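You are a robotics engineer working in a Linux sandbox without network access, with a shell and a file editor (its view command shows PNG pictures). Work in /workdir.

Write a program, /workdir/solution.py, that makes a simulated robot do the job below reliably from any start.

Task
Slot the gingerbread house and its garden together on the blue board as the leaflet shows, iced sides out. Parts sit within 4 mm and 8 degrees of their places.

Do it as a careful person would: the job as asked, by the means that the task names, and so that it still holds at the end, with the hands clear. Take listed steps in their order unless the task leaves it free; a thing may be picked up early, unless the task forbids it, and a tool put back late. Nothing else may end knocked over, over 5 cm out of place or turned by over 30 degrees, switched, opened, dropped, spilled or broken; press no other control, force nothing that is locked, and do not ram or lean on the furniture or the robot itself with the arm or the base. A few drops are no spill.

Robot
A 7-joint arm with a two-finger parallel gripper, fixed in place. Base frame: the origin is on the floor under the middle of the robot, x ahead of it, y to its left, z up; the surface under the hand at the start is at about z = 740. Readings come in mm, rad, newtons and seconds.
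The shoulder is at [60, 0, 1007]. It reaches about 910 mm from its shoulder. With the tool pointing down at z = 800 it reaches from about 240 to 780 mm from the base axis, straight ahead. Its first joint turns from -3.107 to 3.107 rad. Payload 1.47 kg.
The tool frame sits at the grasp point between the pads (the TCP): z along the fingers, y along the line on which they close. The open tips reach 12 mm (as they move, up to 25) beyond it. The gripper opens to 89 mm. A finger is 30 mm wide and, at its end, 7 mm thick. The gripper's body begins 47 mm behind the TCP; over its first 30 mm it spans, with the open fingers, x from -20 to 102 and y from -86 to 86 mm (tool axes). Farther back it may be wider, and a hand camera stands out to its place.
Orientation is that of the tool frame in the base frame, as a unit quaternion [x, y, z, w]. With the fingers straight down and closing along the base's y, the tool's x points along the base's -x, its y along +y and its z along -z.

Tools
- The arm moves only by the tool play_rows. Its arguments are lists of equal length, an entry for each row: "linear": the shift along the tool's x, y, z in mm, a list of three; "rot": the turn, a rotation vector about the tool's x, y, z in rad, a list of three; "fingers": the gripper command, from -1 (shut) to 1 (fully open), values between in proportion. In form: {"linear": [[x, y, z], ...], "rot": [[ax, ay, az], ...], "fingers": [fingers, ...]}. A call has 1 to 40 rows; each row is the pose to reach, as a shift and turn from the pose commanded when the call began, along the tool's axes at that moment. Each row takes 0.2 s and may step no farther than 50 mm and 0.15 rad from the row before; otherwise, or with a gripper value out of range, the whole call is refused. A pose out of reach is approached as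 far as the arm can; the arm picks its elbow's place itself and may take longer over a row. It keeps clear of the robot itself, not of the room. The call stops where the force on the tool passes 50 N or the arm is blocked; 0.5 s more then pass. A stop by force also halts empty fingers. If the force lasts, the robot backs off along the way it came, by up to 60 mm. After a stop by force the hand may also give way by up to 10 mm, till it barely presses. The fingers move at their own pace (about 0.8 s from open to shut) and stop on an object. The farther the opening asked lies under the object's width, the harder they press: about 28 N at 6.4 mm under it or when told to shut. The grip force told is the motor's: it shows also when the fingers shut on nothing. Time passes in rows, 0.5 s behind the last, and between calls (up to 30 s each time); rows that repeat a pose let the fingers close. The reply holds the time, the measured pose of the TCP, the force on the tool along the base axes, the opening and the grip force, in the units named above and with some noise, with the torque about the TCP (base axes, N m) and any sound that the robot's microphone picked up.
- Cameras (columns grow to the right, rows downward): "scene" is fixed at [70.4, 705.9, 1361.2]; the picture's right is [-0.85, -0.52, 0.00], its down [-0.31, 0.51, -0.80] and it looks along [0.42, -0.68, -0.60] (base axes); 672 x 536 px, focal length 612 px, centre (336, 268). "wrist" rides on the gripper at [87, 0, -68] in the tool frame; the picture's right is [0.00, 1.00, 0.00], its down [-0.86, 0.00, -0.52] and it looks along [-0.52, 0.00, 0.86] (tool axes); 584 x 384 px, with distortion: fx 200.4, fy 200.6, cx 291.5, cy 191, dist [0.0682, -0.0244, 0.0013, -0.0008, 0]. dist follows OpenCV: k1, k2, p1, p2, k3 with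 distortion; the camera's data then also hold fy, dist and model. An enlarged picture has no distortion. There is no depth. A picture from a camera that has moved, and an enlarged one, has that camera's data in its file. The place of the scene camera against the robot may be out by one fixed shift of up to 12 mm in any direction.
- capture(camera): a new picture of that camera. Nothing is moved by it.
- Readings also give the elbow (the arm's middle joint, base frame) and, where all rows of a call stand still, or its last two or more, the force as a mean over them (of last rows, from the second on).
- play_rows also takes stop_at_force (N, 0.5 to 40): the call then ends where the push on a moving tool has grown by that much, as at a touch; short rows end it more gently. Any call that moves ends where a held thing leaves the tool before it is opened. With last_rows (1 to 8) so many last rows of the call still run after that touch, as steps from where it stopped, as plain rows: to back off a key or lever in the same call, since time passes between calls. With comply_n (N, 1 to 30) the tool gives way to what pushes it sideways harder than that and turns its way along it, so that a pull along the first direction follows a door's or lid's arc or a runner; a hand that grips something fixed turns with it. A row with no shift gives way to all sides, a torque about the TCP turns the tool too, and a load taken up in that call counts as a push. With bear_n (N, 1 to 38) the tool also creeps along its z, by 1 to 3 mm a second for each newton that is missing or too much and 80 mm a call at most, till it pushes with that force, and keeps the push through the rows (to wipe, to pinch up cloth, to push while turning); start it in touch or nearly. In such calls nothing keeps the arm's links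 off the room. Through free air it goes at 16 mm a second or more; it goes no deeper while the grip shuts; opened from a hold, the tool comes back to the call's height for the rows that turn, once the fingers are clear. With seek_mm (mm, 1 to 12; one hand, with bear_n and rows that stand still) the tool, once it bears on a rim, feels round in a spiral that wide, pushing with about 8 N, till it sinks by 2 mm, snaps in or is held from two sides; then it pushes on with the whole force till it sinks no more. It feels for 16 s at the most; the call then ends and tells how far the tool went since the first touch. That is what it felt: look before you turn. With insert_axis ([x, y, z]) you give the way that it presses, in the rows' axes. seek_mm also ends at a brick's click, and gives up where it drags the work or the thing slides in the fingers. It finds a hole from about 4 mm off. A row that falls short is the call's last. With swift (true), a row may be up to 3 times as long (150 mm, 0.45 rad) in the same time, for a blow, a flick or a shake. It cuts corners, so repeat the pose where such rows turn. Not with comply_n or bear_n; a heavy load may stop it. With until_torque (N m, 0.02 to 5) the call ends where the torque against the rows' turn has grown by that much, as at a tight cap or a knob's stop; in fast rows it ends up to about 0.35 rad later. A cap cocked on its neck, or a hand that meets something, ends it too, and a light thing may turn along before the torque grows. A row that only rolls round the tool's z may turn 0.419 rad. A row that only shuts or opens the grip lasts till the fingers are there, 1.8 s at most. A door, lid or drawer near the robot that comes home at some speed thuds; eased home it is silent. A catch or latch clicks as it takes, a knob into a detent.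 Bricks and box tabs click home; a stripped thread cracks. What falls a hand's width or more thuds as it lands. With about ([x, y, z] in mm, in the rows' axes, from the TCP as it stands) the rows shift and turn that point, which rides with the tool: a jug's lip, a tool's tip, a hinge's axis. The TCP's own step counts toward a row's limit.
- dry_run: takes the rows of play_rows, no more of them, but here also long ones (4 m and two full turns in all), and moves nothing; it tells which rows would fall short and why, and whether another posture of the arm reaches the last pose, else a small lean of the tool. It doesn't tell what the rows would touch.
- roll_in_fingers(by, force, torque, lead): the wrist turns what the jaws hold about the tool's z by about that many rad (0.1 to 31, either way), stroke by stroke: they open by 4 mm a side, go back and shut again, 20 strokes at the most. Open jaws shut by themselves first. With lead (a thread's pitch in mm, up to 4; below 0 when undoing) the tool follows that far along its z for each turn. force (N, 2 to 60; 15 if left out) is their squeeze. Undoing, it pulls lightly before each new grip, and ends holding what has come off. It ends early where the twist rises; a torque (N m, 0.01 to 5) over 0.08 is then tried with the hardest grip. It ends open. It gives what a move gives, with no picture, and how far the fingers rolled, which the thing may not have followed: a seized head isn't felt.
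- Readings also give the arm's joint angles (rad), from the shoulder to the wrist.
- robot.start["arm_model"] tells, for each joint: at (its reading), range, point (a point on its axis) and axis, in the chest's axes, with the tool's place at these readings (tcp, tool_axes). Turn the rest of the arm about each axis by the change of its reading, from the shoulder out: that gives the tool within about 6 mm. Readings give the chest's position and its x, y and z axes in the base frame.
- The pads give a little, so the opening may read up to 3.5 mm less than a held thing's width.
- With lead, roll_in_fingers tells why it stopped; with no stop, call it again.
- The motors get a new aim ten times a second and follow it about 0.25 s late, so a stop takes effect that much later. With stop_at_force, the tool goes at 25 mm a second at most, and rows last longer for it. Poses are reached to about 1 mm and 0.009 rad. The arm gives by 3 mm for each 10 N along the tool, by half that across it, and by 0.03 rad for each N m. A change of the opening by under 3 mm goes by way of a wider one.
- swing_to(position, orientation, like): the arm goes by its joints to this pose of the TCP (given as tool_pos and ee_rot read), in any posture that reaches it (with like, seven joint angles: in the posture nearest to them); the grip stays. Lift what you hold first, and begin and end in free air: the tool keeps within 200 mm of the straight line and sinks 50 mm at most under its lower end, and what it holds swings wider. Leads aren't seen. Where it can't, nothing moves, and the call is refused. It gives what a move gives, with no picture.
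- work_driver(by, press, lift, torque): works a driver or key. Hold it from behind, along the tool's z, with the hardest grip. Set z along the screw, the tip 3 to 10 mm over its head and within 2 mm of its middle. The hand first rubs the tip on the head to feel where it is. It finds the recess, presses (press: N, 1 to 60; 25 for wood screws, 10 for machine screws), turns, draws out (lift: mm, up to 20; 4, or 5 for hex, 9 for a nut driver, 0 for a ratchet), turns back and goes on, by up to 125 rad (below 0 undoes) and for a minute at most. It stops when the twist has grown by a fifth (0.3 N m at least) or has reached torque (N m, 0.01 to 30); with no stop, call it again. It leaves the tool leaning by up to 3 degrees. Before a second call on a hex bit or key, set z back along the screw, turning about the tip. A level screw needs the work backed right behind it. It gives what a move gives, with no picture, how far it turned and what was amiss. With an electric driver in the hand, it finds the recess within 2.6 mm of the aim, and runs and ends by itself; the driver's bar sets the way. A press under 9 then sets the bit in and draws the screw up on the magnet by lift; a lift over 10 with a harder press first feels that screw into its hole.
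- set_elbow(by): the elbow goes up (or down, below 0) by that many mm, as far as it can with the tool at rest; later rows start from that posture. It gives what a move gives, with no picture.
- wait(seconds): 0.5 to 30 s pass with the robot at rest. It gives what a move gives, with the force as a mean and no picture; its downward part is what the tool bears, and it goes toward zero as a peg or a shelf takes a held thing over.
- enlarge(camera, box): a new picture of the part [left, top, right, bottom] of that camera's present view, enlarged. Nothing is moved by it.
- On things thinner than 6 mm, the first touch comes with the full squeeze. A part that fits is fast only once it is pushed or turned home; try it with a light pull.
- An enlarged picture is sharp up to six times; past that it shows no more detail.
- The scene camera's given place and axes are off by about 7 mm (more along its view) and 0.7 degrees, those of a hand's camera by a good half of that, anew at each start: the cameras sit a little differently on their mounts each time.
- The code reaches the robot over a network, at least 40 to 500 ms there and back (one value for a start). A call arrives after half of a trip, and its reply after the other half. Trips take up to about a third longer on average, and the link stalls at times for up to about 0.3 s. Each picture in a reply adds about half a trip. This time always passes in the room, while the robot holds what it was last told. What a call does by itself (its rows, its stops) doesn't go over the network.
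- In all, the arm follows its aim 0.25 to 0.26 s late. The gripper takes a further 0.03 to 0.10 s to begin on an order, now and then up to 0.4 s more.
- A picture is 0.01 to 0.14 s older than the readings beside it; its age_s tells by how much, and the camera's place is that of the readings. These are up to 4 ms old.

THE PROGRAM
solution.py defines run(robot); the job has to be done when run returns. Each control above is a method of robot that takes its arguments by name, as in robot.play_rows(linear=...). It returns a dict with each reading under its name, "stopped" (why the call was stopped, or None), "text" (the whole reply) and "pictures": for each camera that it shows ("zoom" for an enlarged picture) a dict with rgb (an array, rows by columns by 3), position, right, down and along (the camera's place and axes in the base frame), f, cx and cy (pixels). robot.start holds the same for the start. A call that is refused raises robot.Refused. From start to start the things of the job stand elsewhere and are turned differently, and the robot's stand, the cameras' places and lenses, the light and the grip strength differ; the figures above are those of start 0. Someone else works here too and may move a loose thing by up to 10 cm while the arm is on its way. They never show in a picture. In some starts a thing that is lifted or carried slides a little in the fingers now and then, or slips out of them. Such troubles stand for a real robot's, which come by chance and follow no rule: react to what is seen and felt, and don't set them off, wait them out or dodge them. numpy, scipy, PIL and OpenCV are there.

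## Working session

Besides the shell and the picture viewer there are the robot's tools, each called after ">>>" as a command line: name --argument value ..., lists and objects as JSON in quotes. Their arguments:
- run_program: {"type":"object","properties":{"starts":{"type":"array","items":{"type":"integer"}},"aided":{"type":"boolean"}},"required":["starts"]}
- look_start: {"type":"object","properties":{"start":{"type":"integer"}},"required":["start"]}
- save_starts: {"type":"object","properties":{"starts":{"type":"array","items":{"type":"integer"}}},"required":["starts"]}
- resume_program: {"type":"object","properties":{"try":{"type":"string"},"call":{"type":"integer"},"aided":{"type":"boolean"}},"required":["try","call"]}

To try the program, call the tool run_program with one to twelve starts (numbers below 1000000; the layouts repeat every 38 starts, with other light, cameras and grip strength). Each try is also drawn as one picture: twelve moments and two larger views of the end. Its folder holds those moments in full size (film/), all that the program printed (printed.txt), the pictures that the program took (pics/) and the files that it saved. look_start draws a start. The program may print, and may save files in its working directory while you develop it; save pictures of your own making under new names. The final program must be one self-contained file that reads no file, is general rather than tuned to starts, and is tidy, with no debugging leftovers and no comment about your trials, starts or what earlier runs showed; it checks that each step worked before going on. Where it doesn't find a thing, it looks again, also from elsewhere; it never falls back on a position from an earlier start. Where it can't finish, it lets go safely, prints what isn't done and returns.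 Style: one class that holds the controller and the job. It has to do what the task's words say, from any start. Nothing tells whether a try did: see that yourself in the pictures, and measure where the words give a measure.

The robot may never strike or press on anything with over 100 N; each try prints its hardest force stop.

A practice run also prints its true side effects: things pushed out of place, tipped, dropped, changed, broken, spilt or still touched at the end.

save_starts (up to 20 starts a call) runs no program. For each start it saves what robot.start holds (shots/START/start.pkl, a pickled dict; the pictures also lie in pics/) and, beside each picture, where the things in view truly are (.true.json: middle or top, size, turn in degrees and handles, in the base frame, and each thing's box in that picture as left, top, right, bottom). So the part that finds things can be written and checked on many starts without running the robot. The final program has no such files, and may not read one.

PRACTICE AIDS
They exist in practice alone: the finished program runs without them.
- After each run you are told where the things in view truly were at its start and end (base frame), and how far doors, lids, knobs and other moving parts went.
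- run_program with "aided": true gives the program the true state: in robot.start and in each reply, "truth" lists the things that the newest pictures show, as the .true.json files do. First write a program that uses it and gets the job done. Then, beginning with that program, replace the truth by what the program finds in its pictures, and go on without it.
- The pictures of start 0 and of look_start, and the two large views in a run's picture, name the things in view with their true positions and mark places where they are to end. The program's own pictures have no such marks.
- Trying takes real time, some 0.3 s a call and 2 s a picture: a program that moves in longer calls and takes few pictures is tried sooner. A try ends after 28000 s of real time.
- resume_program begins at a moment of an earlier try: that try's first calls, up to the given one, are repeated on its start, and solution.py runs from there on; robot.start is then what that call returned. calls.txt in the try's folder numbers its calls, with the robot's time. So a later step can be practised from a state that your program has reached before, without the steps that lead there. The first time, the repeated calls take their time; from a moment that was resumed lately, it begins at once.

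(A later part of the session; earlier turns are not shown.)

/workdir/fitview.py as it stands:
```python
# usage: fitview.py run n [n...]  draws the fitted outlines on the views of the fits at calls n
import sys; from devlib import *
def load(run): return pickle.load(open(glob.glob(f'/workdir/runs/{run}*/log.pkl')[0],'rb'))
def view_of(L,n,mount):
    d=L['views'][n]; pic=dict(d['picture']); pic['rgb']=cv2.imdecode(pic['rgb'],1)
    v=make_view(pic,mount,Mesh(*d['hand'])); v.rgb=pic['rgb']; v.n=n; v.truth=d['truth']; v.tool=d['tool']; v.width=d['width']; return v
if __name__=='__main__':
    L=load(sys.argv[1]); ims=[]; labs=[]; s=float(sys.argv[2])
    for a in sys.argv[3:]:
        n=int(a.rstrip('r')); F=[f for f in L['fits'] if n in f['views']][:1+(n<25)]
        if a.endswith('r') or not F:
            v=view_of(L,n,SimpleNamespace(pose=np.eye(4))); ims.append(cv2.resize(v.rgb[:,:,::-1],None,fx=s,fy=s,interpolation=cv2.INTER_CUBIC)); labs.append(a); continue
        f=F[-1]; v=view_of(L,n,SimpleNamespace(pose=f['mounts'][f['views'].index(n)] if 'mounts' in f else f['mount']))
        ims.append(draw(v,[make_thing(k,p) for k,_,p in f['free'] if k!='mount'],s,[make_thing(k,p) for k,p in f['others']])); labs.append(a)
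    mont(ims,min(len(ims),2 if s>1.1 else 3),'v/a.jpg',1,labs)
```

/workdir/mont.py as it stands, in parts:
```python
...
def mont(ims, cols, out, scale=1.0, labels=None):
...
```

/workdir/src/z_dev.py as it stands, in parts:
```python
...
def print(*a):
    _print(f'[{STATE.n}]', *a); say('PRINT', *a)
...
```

```bash
cd /workdir; for s in 1 3 6; do echo == $s; grep -n -B14 -A3 "slipped" runs/024_start$s/trace.txt | grep -v "fit mount" | cut -c1-190 | awk '!seen[$0]++' | head -44; done
```

```text
== 1
204-[159   277s] do_step 5
205-[159   277s]  inspect ridge
206-[159   277s]   examine ridge
207-[162   286s]        fit garden rack moved [-0.14 -0.28 -0.04] [-0.01  0.   -0.09] sup 0.93/0.93 at [ 574. -270.  751.]
208-[162   286s]        fit ridge moved [-0.22 -0.32 -0.99] [-0.09  0.07  0.19] sup 0.96/0.96 truth-fit [ 1.   0.6 -0.1]
209-[162   286s]  plan_step ridge
210-[162   286s]    plan (0.9, 'lean', 0, 0)
211-[162   286s]  pick ridge
212-[164   294s]       follow {} True err [-0.03  0.12  0.39] F [-0.2, -0.5, -0.2] w 21.1 0.1
213-[167   296s]       fit ridge moved [ 0.02  0.4  -0.19] [0.22 0.03 0.09] sup 0.83/0.73 truth-fit [0.8 0.7 0.1]
214-[168   301s]       follow {'stop_at_force': 5} True err [ 0.37 -0.52  0.27] F [0.1, 0.2, 0.1] w 21.1 0.1
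215-[169   302s]       follow {} True err [ 0.27 -0.52  0.17] F [-0.2, 0.3, -0.2] w 6.9 28.0
216-[170   305s]  slot_in 
217-[171   308s]       swing_to STOPPED: the held thing left the tool; the commanded pose is now the measured one | [554.7, 34.9, 973.2] [-0.2, 0.1, 0.0] 0.1
218:[171   308s]   !! slot_in RuntimeError('the ridge slipped out of the fingers')
219:[171   308s]  !! do_step RuntimeError('the ridge slipped out of the fingers')
220:[171   308s] PRINT Part 6: the ridge slipped out of the fingers
221-[171   308s] track_down ridge
222-[171   308s]  examine ridge
223-[175   316s]       fit board moved [ 0.71  0.17 -0.11] [ 0. -0.  0.] sup 0.84/0.84 at [529.   7. 753.]
== 3
31-[ 27    49s]        fit wall moved [ 0.88  0.99 -1.18] [-0.35 -0.06 -0.07] sup 0.95/0.95 truth-fit [-0.6  0.5  0.5]
32-[ 27    49s]  plan_step wall
33-[ 27    49s]    plan (0.0, 'lean', 0, 0)
34-[ 27    49s]  pick wall
35-[ 29    54s]       follow {} True err [0.11 0.01 0.02] F [-0.4, 0.5, -0.3] w 21.2 0.0
36-[ 32    57s]       fit wall moved [ 0.07 -0.08  0.34] [ 0.27 -0.16 -0.21] sup 0.83/0.74 truth-fit [-0.3  0.5  0.2]
37-[ 33    62s]       follow {'stop_at_force': 5} True err [-0.21  0.24 -0.05] F [-0.3, 0.7, 1.2] w 21.2 0.0
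38-[ 34    63s]       follow {} True err [ 0.29 -0.26  0.25] F [-0.7, -0.6, 0.8] w 6.7 28.0
39-[ 35    66s]  slot_in 
40-[ 36    68s]   line_up board
41-[ 39    69s]        slide 2.0 truth-fit [ 0.   1.2 -0.4]
42-[ 39    69s]        fit board moved [0.14 0.08 0.12] [ 0.    0.02 -0.  ] sup 0.98/0.96 at [528. -48. 753.]
43-[ 39    69s]        fit wall moved [ 0.44  0.03 -0.25] [ 0.01 -0.18 -0.03] sup 1.00/1.00 truth-fit [-0.1  1.5 -0.2]
45:[ 40    73s]   !! slot_in RuntimeError('the wall slipped out of the fingers')
46:[ 40    73s]  !! do_step RuntimeError('the wall slipped out of the fingers')
47:[ 40    73s] PRINT Part 1: the wall slipped out of the fingers
48-[ 41    74s]     play_rows STOPPED: stopped in row 2: the held thing left the tool; the commanded pose is now the measured one | [456.9, -46.3, 850.0] [0.9, 0.2, 1.0] 0.0
49-[ 41    74s] PRINT Part 1: a move was stopped: stopped in row 2: the held thing left the tool; the commanded pose is now the measured one
50-[ 42    76s] track_down wall
--
279-[212   395s]    misfit True [1.44 0.41]
280-[212   395s] do_step 7
281-[212   395s]  inspect roof
282-[212   395s]   examine roof
283-[215   402s]        fit roof moved [ 0.49  1.18 -1.  ] [ 0.19 -0.7  -0.02] sup 0.91/0.91 truth-fit [ 0.2  0.2 -0.5]
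284-[215   402s]  plan_step roof
285-[215   402s]    plan (1.1, 'lean', 11, 22)
286-[215   402s]  pick roof
287-[220   410s]       fit roof moved [0.13 0.01 0.03] [-0.08  1.02 -0.01] sup 0.90/0.91 truth-fit [ 0.4  0.4 -0.5]
288-[221   414s]       follow {'stop_at_force': 5} True err [-0.37  0.    0.46] F [-0.1, 0.5, -0.3] w 32.8 0.0
289-[222   416s]       follow {} True err [-0.37  0.1   0.46] F [-0.5, 0.2, 0.2] w 20.4 28.0
290-[223   420s]  slot_in 
291-[224   423s]       swing_to STOPPED: the held thing left the tool; the commanded pose is now the measured one | [566.1, -13.3, 971.9] [0.5, 0.4, 1.0] 0.1
292-[224   423s]       TEXT heard: thud
293:[224   423s]   !! slot_in RuntimeError('the roof slipped out of the fingers')
294:[224   423s]  !! do_step RuntimeError('the roof slipped out of the fingers')
295:[224   423s] PRINT Part 8: the roof slipped out of the fingers
296-[224   423s] track_down roof
297-[224   423s]  examine roof
298-[228   429s]       fit board moved [0.13 0.02 0.  ] [ 0.    0.   -0.02] sup 0.62/0.62 at [528. -48. 753.]
== 6
58-[ 51    75s]    misfit True [1.29 0.17]
59-[ 51    75s] do_step 1
60-[ 51    75s]  inspect wall
61-[ 51    75s]   examine wall
62-[ 54    84s]        fit wall rack moved [-0.08 -0.08  0.09] [-0.01  0.    0.15] sup 0.88/0.88 at [495. 171. 750.]
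63-[ 54    84s]        fit wall moved [ 0.18 -0.56  0.14] [ 0.28 -0.21 -0.15] sup 0.94/0.94 truth-fit [-0.8 -0.1 -0.4]
64-[ 54    84s]  plan_step wall
65-[ 54    84s]    plan (2.1, 'lean', 0, 0)
66-[ 54    84s]  pick wall
67-[ 56    88s]       follow {} True err [ 0.01 -0.02 -0.32] F [-0.2, 0.2, 0.2] w 20.9 0.0
68-[ 59    91s]       fit wall moved [-0.02 -0.1  -0.  ] [-0.15 -0.04 -0.1 ] sup 0.91/0.90 truth-fit [-0.8 -0.1 -0.4]
69-[ 60    95s]       follow {'stop_at_force': 5} True err [-0.37  1.33  0.06] F [0.0, -0.7, -0.2] w 20.9 0.0
70-[ 61    96s]       follow {} True err [-0.47  1.43 -0.14] F [0.5, -0.8, -0.5] w 7.3 28.3
71-[ 62    99s]       play_rows STOPPED: stopped in row 10: the held thing left the tool; the commanded pose is now the measured one | [462.3, 171.1, 949.9] [-0.2, -1.1, 4.6] 0.0
72:[ 62    99s]   !! pick RuntimeError('the wall slipped out of the fingers')
73:[ 62    99s]  !! do_step RuntimeError('the wall slipped out of the fingers')
74:[ 62    99s] PRINT Part 2: the wall slipped out of the fingers
75-[ 62    99s] track_down wall
76-[ 62    99s]  examine wall
77-[ 66   104s]       fit wall rack moved [-0.02 -0.1   0.06] [-0.01  0.    0.01] sup 0.85/0.85 at [495. 171. 750.]
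```

```bash
cd /workdir; for s in 1 3 4 5 6; do echo == $s; grep -E "slide|do_step|STOPPED|REFUSED" runs/024_start$s/trace.txt | awk '/slide/{ if ($0 ~ /slide -?[0-1]\./) next } {print}' | cut -c1-130 | awk '/do_step/{d=$0; next} {if(d){print d; d=""} print}'; tail -1 runs/024_start$s/trace.txt; done
```

```text
== 1
[ 78   129s] do_step 2
[ 93   156s]        slide 28.0 truth-fit [-0.   0.9 -1.1]
[ 98   169s]       play_rows STOPPED: stopped in row 30: the force on the tool changed by as much as was asked; the commanded pose
[159   277s] do_step 5
[171   308s]       swing_to STOPPED: the held thing left the tool; the commanded pose is now the measured one | [554.7, 34.9, 973.
[171   308s]  !! do_step RuntimeError('the ridge slipped out of the fingers')
[232   387s]      REFUSED swing_to it found no way there; nothing moved {'position': [276.071367115372, -207.09908432077617, 1031.
[233   392s]      REFUSED swing_to it found no way there; nothing moved {'position': [296.7240746228074, -181.89904689684113, 1040
[305   479s]      REFUSED swing_to it found no way there; nothing moved {'position': [276.41886694427467, -206.87943113991741, 103
[306   484s]      REFUSED swing_to it found no way there; nothing moved {'position': [297.0201663161125, -181.6919555924456, 1039.
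[358   542s] cpu 44.302092616
== 3
[ 24    36s] do_step 0
[ 39    69s]        slide 2.0 truth-fit [ 0.   1.2 -0.4]
[ 40    73s]  !! do_step RuntimeError('the wall slipped out of the fingers')
[ 41    74s]     play_rows STOPPED: stopped in row 2: the held thing left the tool; the commanded pose is now the measured one | [
[ 77   142s] do_step 2
[ 92   172s]        slide 6.0 truth-fit [-0.3  0.4 -1.3]
[ 97   186s]       play_rows STOPPED: stopped in row 31: the force on the tool changed by as much as was asked; the commanded pose
[185   346s] do_step 6
[205   386s]       play_rows STOPPED: stopped in row 15: the force on the tool changed by as much as was asked; the commanded pose
[212   395s] do_step 7
[224   423s]       swing_to STOPPED: the held thing left the tool; the commanded pose is now the measured one | [566.1, -13.3, 971
[282   509s] cpu 65.380449339
== 4
[132   235s] do_step 4
[143   256s]       REFUSED swing_to it found no way there; nothing moved {'position': [486.48857111887344, -19.670789877940514, 95
[325   588s] do_step 11
[355   639s]       slide 2.4 truth-fit [ 1.  -0.7 -3.4]
[392   707s] cpu 73.639169217
== 5
[ 51    77s] do_step 1
[ 66   106s]        slide -2.4 truth-fit [ 0.3  0.  -1.8]
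[ 78   125s] do_step 2
[ 93   152s]        slide -2.1 truth-fit [ 0.3 -0.3 -2.1]
[240   403s] do_step 8
[255   432s]        slide -2.5 truth-fit [ 0.1 -0.5 -1.3]
[267   451s] do_step 9
[282   480s]        slide -2.8 truth-fit [-0.6  0.9 -0.3]
[346   595s] do_step 11
[377   650s]       slide 2.5 truth-fit [-0.   1.3 -3.2]
[422   716s] cpu 81.180447222
== 6
[ 51    75s] do_step 1
[ 62    99s]       play_rows STOPPED: stopped in row 10: the held thing left the tool; the commanded pose is now the measured one 
[405   656s] cpu 75.843051492
```

```bash
cd /workdir; ls -l --time-style=full-iso runs/024_start*/log.pkl | awk '{print $7,$9}'; sed -n 296,345p runs/024_start3/trace.txt | cut -c1-170; python - <<'E'
from fitview import *
ims=[]
for run,ns in (('024_start1',(175,)),('024_start3',(228,))):
    L=load(run); print(sorted(k for k in L['views'] if k>ns[0]-2)[:14])
    for n in ns:
        v=view_of(L,n,SimpleNamespace(pose=np.eye(4))); ims.append(cv2.resize(v.rgb[:,:,::-1],None,fx=1.5,fy=1.5,interpolation=cv2.INTER_CUBIC))
        print([t for t in v.truth if 'ridge' in t['name'] or 'roof' in t['name']])
mont(ims,2,'v/a.jpg',1,['s1','s3'])
E
```

```text
08:06:40.283179384 runs/024_start1/log.pkl
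08:06:37.871179283 runs/024_start3/log.pkl
08:09:00.231185287 runs/024_start4/log.pkl
08:09:22.943186245 runs/024_start5/log.pkl
08:08:39.599184417 runs/024_start6/log.pkl
[224   423s] track_down roof
[224   423s]  examine roof
[228   429s]       fit board moved [0.13 0.02 0.  ] [ 0.    0.   -0.02] sup 0.62/0.62 at [528. -48. 753.]
[228   429s]       fit roof moved [0.3  1.22 2.55] [-0.93  5.53  0.62] sup 0.05/0.05 truth-fit [-86.6 -22.9  -3.9]
[237   439s]  locate roof
[237   439s]    found (array([576.2 ,  24.69, 741.23]), np.float64(-74.6))
[237   439s]  examine roof
[240   447s]       fit roof moved [ 0.2  -0.86  0.11] [ 0.45  0.4  -0.45] sup 0.26/0.26 truth-fit [ 28.6 -20.2  15.7]
[252   462s]  locate roof
[252   462s]    found (array([605.83,   5.28, 763.03]), np.float64(19.8))
[252   462s]  examine roof
[255   471s]       fit roof moved [-0.73 -1.16  1.85] [ 2.82 -0.54  0.97] sup 0.61/0.61 truth-fit [-7.9 -5.4 20. ]
[264   483s]  locate roof
[264   483s]    found (array([609.94,   2.93, 771.74]), np.float64(-161.3))
[264   483s]  examine roof
[267   489s]       fit roof moved [ 6.1   1.88 -8.01] [ -3.06 -10.05  -3.9 ] sup 0.95/0.95 truth-fit [0.4 0.4 0.3]
[267   489s] do_step 7
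[267   489s]  inspect roof
[267   489s]   examine roof
[270   491s]        fit roof moved [ 0.08 -0.15  0.09] [-0.3  -0.15 -0.1 ] sup 0.95/0.95 truth-fit [0.4 0.5 0.3]
[270   491s]  plan_step roof
[270   491s]    plan None
[270   491s]  plan_stopover roof
[270   491s]   plan_step roof
[270   491s]     plan (1.4, 'lean', 11, 22)
[270   491s]   plan_step roof
[270   491s]     plan (1.1, 'lean', 12, 22)
[270   491s]   plan_step roof
[270   491s]     plan (1.1, 'lean', 11, 22)
[270   491s]   plan_step roof
[270   491s]     plan (1.1, 'lean', 12, 22)
[270   491s]   plan_step roof
[270   491s]     plan (1.1, 'lean', 12, 22)
[270   491s]   plan_step roof
[270   491s]     plan (1.0, 'lean', 12, 22)
[270   491s]   plan_step roof
[270   491s]     plan (1.1, 'lean', 12, 22)
[270   491s]   plan_step roof
[270   491s]     plan (1.1, 'lean', 12, 22)
[270   491s]   plan_step roof
[270   491s]     plan (1.1, 'lean', 12, 22)
[270   491s]   plan_step roof
[270   491s]     plan (1.1, 'lean', 12, 22)
[270   491s]  !! do_step RuntimeError('no roof can be reached')
[270   491s] PRINT Part 8: no roof can be reached
[270   491s] do_step 7
[270   491s]  inspect roof
[270   491s]   examine roof
[273   496s]        fit roof moved [-0.   -0.    0.02] [ 0.01 -0.01 -0.  ] sup 0.96/0.96 truth-fit [0.4 0.5 0.4]
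[273   496s]  plan_step roof
[175, 178, 181, 184, 187, 190, 193, 196, 199, 202, 205, 208, 211, 214]
[{'name': 'gingerbread roof panel', 'centre': [459.0, 457.0, 753.0], 'size': [76.0, 120.0, 26.0], 'yaw': 40.0, 'tilt': 0, 'foot_top_z': [740.0, 766.0]}, {'name': 'gingerbread roof panel', 'centre': [451.0, -457.0, 753.0], 'size': [76.0, 120.0, 26.0], 'yaw': 96.0, 'tilt': 0, 'foot_top_z': [740.0, 766.0]}, {'name': 'chimney ridge', 'centre': [553.0, 26.0, 794.0], 'size': [108.0, 7.0, 68.0], 'yaw': -103.0, 'tilt': 92, 'foot_top_z': [751.0, 837.0]}]
[228, 231, 234, 237, 240, 243, 246, 249, 252, 255, 258, 261, 264, 267]
[{'name': 'gingerbread roof panel', 'centre': [450.0, -47.0, 840.0], 'size': [76.0, 120.0, 26.0], 'yaw': -163.0, 'tilt': 35, 'foot_top_z': [807.0, 872.0]}, {'name': 'gingerbread roof panel', 'centre': [604.0, 4.0, 770.0], 'size': [76.0, 120.0, 26.0], 'yaw': -157.0, 'tilt': 159, 'foot_top_z': [739.0, 801.0]}, {'name': 'chimney ridge', 'centre': [494.0, -34.0, 866.0], 'size': [108.0, 7.0, 68.0], 'yaw': 107.0, 'tilt': 0, 'foot_top_z': [832.0, 900.0]}]
```

View /workdir/v/a.jpg

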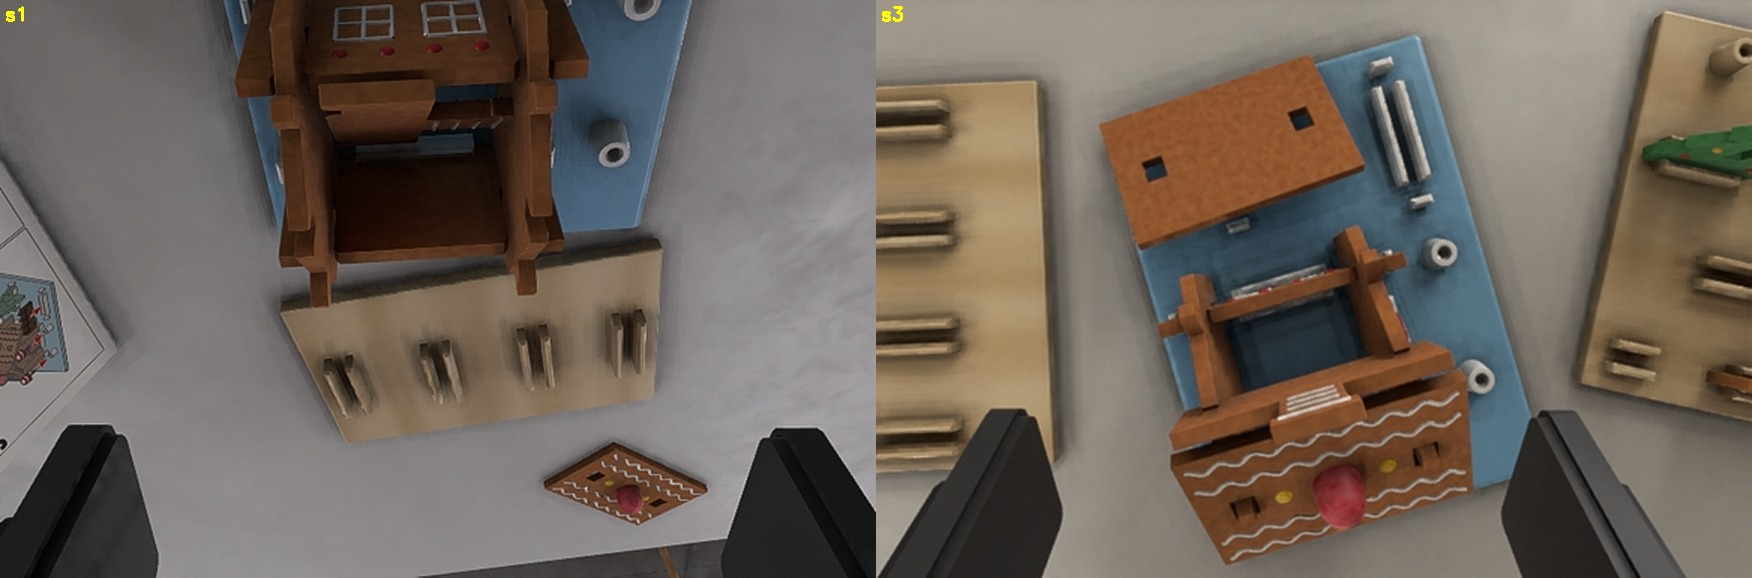

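```bash
cd /workdir; wc -l src/*; cat build.sh; cat src/a_mesh.py src/b_kit.py
```

```text
  165 src/a_mesh.py
   78 src/b_kit.py
   76 src/c_kin.py
   66 src/d_hand.py
  250 src/e_vision.py
  155 src/f_find.py
  129 src/g_steps.py
  656 src/h_job.py
   16 src/trace.txt
   87 src/z_dev.py
 1678 total
#!/bin/bash
cd /workdir
cat src/[a-h]_*.py > solution.py
if [ "$1" = dev ]; then python - <<'PY'
t=open('/workdir/src/z_dev.py').read().replace("exec(open('/workdir/src/trace.txt').read())", open('/workdir/src/trace.txt').read())
open('/workdir/solution.py','a').write(t)
PY
fi
python -c "import solution" && wc -l solution.py
from collections import namedtuple
from itertools import combinations, product
from types import SimpleNamespace

import cv2
import numpy as np
from scipy.ndimage import binary_erosion, gaussian_filter1d
from scipy.spatial import cKDTree
from scipy.spatial.transform import Rotation


# ---------------------------------------------------------------- poses (4 x 4 matrices, mm)

def pose(position=(0, 0, 0), rotation=None):
    matrix = np.eye(4)
    matrix[:3, 3] = position
    if rotation is not None:
        matrix[:3, :3] = rotation
    return matrix


def shift(x=0.0, y=0.0, z=0.0):
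    return pose((x, y, z))


def turn(axis, degrees):
    return pose(rotation=Rotation.from_euler(axis, degrees, degrees=True).as_matrix())


def nudge(six):
    """The pose of a shift (mm) and a rotation vector (rad)."""
    return pose(six[:3], Rotation.from_rotvec(six[3:]).as_matrix())


def as_six(matrix):
    return np.r_[matrix[:3, 3], Rotation.from_matrix(matrix[:3, :3]).as_rotvec()]


def inverse(matrix):
    return pose(-matrix[:3, :3].T @ matrix[:3, 3], matrix[:3, :3].T)


def apply(matrix, points):
    return np.asarray(points, float) @ matrix[:3, :3].T + matrix[:3, 3]


def unit(vectors):
    return vectors / np.maximum(np.linalg.norm(vectors, axis=-1, keepdims=True), 1e-12)


def heading(matrix):
    """The turn of a pose's x axis about the vertical, in degrees."""
    return np.degrees(np.arctan2(matrix[1, 0], matrix[0, 0]))


def gap_between(a, b):
    """Distance (mm) and angle (degrees) between two poses."""
    six = as_six(inverse(a) @ b)
    return np.linalg.norm(six[:3]), np.degrees(np.linalg.norm(six[3:]))


# ---------------------------------------------------------------- solids

TABLE, BLUE, WHITE, WOOD, BISCUIT, GREEN, RED, BLACK = range(8)

# triangles with their colours; edges with the normals of the two faces that meet there
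Mesh = namedtuple("Mesh", "triangles colours edges flanks")


def triangulate(ring):
    """Cuts a flat polygon into triangles by clipping its ears."""
    normal = np.cross(ring, np.roll(ring, -1, axis=0)).sum(axis=0)
    left, triangles = list(range(len(ring))), []
    while len(left) > 3:
        for k in range(len(left)):
            ear = [left[k - 1], left[k], left[(k + 1) % len(left)]]
            corners, others = ring[ear], ring[[i for i in left if i not in ear]]
            sides = np.roll(corners, -1, axis=0) - corners
            inside = (np.cross(sides[:, None], others - corners[:, None]) @ normal >= 0).all(axis=0)
            if np.cross(sides[0], sides[1]) @ normal > 0 and not inside.any():
                break
        triangles.append(ear)
        del left[k]
    return triangles + [left]


def loft(rings, colour, closed=True):
    """The solid through flat rings of equally many corners, each anticlockwise seen from the next one."""
    rings = np.asarray(rings, float)
    count, size = rings.shape[:2]
    points = rings.reshape(-1, 3)
    faces = [[r * size + i, r * size + (i + 1) % size, (r + 1) * size + (i + 1) % size, (r + 1) * size + i]
             for r in range(count - 1) for i in range(size)]
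    if closed:
        faces += [list(range(size))[::-1], list(range((count - 1) * size, count * size))]
    triangles, flanks = [], {}
    for face in faces:
        ring = points[face]
        normal = unit(np.cross(ring, np.roll(ring, -1, axis=0)).sum(axis=0))
        triangles += [ring[t] for t in (triangulate(ring) if len(face) > 4 else ([0, 1, 2], [0, 2, 3]))]
        for a, b in zip(face, face[1:] + face[:1]):
            flanks.setdefault((min(a, b), max(a, b)), []).append(normal)
    return Mesh(np.array(triangles), np.full(len(triangles), colour), points[np.array(list(flanks))],
                np.array([(normals[0], normals[-1] * (1 if len(normals) > 1 else -1)) for normals in flanks.values()]))


def join(meshes):
    return Mesh(*(np.concatenate(fields) for fields in zip(*meshes)))


def moved(mesh, matrix):
    return Mesh(apply(matrix, mesh.triangles), mesh.colours, apply(matrix, mesh.edges), mesh.flanks @ matrix[:3, :3].T)


def block(x, y, length, width, foot, top, colour, bevel=0.0):
    """An upright box with its middle at x, y and a bevel round its top."""
    def ring(inset, z):
        return [(x + sx * (length / 2 - inset), y + sy * (width / 2 - inset), z)
                for sx, sy in ((-1, -1), (1, -1), (1, 1), (-1, 1))]
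    return loft([ring(0, foot), ring(0, top - bevel)] + ([ring(bevel, top)] if bevel else []), colour)


def slab(length, width, thickness, radius, colour):
    """A box with rounded edges, the middle of its top at the origin."""
    def ring(inset, z):
        cut = 0.59 * (radius - inset) + 0.1
        half = [(length / 2 - inset, cut + inset - width / 2), (length / 2 - inset, width / 2 - inset - cut),
                (length / 2 - inset - cut, width / 2 - inset), (cut + inset - length / 2, width / 2 - inset)]
        return [(side * x, side * y, z) for side in (1, -1) for x, y in half]
    arc = [(radius * (1 - np.sin(t)), radius * (1 - np.cos(t))) for t in np.radians((0, 30, 60, 90))]
    return loft([ring(inset, rise - thickness) for inset, rise in arc] + [ring(inset, -drop) for inset, drop in arc[::-1]],
                colour)


def lathe(profile, colour, x=0.0, y=0.0, sides=16, closed=True):
    """A turned solid from (radius, height) pairs."""
    angles = (np.arange(sides) + 0.5) * 2 * np.pi / sides
    return loft([np.c_[x + r * np.cos(angles), y + r * np.sin(angles), np.full(sides, z)] for r, z in profile],
                colour, closed)


def plate(half_outline, colour, thickness=7.0):
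    """An upright plate from the right half of its outline (x, z), given from the foot up. Its iced face looks to -y."""
    outline = list(half_outline) + [(-x, z) for x, z in half_outline[::-1] if x]
    return loft([[(x, y, z) for x, z in outline] for y in (thickness / 2, -thickness / 2)], colour)


def cast(mesh, origin, rays):
    """What rays from one point meet first: distance (in ray lengths), colour and face normal."""
    corners = (mesh.triangles - origin).astype(np.float32)
    normals = np.cross(corners[:, 1] - corners[:, 0], corners[:, 2] - corners[:, 0])
    heights = (normals * corners[:, 0]).sum(axis=1)
    facing = heights < 0
    corners, normals, heights, colours = corners[facing], normals[facing], heights[facing], mesh.colours[facing]
    distance, colour, normal = np.full(len(rays), np.inf), np.full(len(rays), TABLE), np.zeros((len(rays), 3))
    rays = rays.astype(np.float32)
    within = np.ones((len(rays), len(corners)), bool)
    for k in range(3):
        within &= rays @ np.cross(corners[:, k], corners[:, k - 1]).T >= 0
    ray, face = np.nonzero(within)
    reach = heights[face] / np.minimum((rays[ray] * normals[face]).sum(axis=1), -1e-9)
    order = np.argsort(-reach)
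    ray, face = ray[order], face[order]
    distance[ray], colour[ray], normal[ray] = reach[order], colours[face], unit(normals[face])
    return distance, colour, normal


# ---------------------------------------------------------------- the kit

SLOPE = 35.0                      # of the roof, degrees
PEG = np.array([37.6, 77.7])      # foot of a gable's peg (x, z)
BALL_RADIUS, STICK_LENGTH = 11.4, 56.5      # the length is taken from the ball's middle


def gable_outline():
    up, out = (np.array([-np.cos(np.radians(SLOPE)), np.sin(np.radians(SLOPE))]),
               np.array([np.sin(np.radians(SLOPE)), np.cos(np.radians(SLOPE))]))
    peg = [tuple(PEG + a * up + b * out) for a, b in
           ((-4.6, 0), (-4.6, 10), (-2.8, 13.5), (2.8, 13.5), (4.6, 10), (4.6, 0))]
    return [(34, 0), (35.5, 3), (35.5, 35), (44.5, 35), (44.5, 3), (46, 0), (60, 0), (60, 62),
            *peg, (6, 99.8), (4.4, 96.5), (4.4, 86)]


def board_mesh():
    parts = [slab(260.5, 190.8, 10.3, 4.9, BLUE)]
    rails = [(-30, -33.3, 42, 5)]
    for s in (-1, 1):
        rails += [(-30 + s * 18.4, -27.8, 5, 6), (76, -66 + s * 6.5, 56, 5), (76 + s * 39.3, -66, 5, 12),
                  (86 + s * 33.3, 35, 5, 12)]
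        for t in (-1, 1):
            rails += [(-30 + s * 40 + t * 6.5, 22, 5, 54), (-30 + s * 40, 22 + t * 61.3, 12, 5),
                      (86 + s * 16.5, 35 + t * 6.5, 15, 5)]
        parts.append(lathe([(9.2, 0), (7.7, 15.8), (3, 15.8), (3, 0)], WHITE, -30 + s * 36, -68, closed=False))
    return join(parts + [block(x, y, length + 0.8, width + 0.8, 0, 12, WHITE, 1.9) for x, y, length, width in rails])


def rack_mesh(slots, sockets=()):
    rails = [block(x, y + s * 7.2, length, 5, 0, 12, WOOD, 2) for _, x, y, length in slots for s in (-1, 1)]
    return join([block(0, 0, 150, 220, -10, 0, WOOD, 2), *rails,
                 *(lathe([(9, 0), (7, 16)], WOOD, x, y) for x, y in sockets)])


def roof_mesh():
    outline = [(0, -60), (38, -60), (38, 60), (0, 60), (0, 45.3), (5.9, 45.3), (5.9, 34.7), (0, 34.7),
               (0, -34.7), (5.9, -34.7), (5.9, -45.3), (0, -45.3)]
    half = loft([[(x, y, z) for x, y in outline] for z in (0, 7)], BISCUIT)
    return join([half, moved(half, turn("z", 180)), lathe([(10.5, 7), (10.3, 19.2), (7.6, 24.2), (3, 26)], RED)])


def lollipop_mesh():
    """The ball's middle is the origin and the stick points along -z."""
    borders = (167, 153, 125.6, 108.3, 81, 64, 35, 2)
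    bands = [lathe([(BALL_RADIUS * np.sin(t), BALL_RADIUS * np.cos(t)) for t in np.radians(np.linspace(low, high, 3))],
                   RED if k % 2 else WHITE, closed=False) for k, (low, high) in enumerate(zip(borders, borders[1:]))]
    stick = lathe([(1, -STICK_LENGTH), (2.1, 1 - STICK_LENGTH), (2.5, 2.5 - STICK_LENGTH), (2.5, -11)], WHITE, sides=10)
    return join([*bands, stick])


TREE_SIDE = [(30, 0), (30, 14), (21, 30), (26, 30), (15, 52), (20, 52)]

# What stands in the racks: (kind, x, y, length of the rails).
SLOTS = {
    "wall rack": [("wall", 0, -90, 54), ("wall", 0, -33, 54), ("gable", 0, 27.5, 54), ("gable", 0, 88, 54)],
    "garden rack": [("door", -53, -90, 24), ("fence", 30, -90, 52), ("ridge", 0, -33, 52),
                    ("short tree", -40, 27, 44), ("tall tree", 40, 27, 44)],
}

MESHES = {
    "board": board_mesh(),
    "wall rack": rack_mesh(SLOTS["wall rack"]),
    "garden rack": rack_mesh(SLOTS["garden rack"], [(-36, 85), (36, 85)]),
    "wall": plate([(58, 0), (58, 68), (46, 68), (44.5, 65), (44.5, 34), (35.5, 34), (35.5, 65), (34, 68)], BISCUIT),
    "gable": plate(gable_outline(), BISCUIT),
    "ridge": plate([(34, 0), (35.4, 3.5), (35.4, 6), (44.6, 6), (44.6, 3.5), (46, 0), (54, 0), (54, 36), (12, 36),
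                    (12, 60), (15, 60), (15, 68)], BISCUIT),
    "door": plate([(15, 0), *((15 * np.cos(t), 35 + 15 * np.sin(t)) for t in np.radians(np.arange(0, 90, 15))),
                   (0, 50)], RED),
    "fence": plate([(36, 0), (36, 30), (27, 40), (18, 30), (9, 40), (0, 30)], BISCUIT),
    "short tree": plate([*TREE_SIDE, (15, 60), (6, 60), (4.4, 57), (4.4, 30)], GREEN),
    "tall tree": plate([(4.4, 31), (4.4, 3), (6, 0), *TREE_SIDE, (0, 84)], GREEN),
    "roof": roof_mesh(),
    "lollipop": lollipop_mesh(),
}
```

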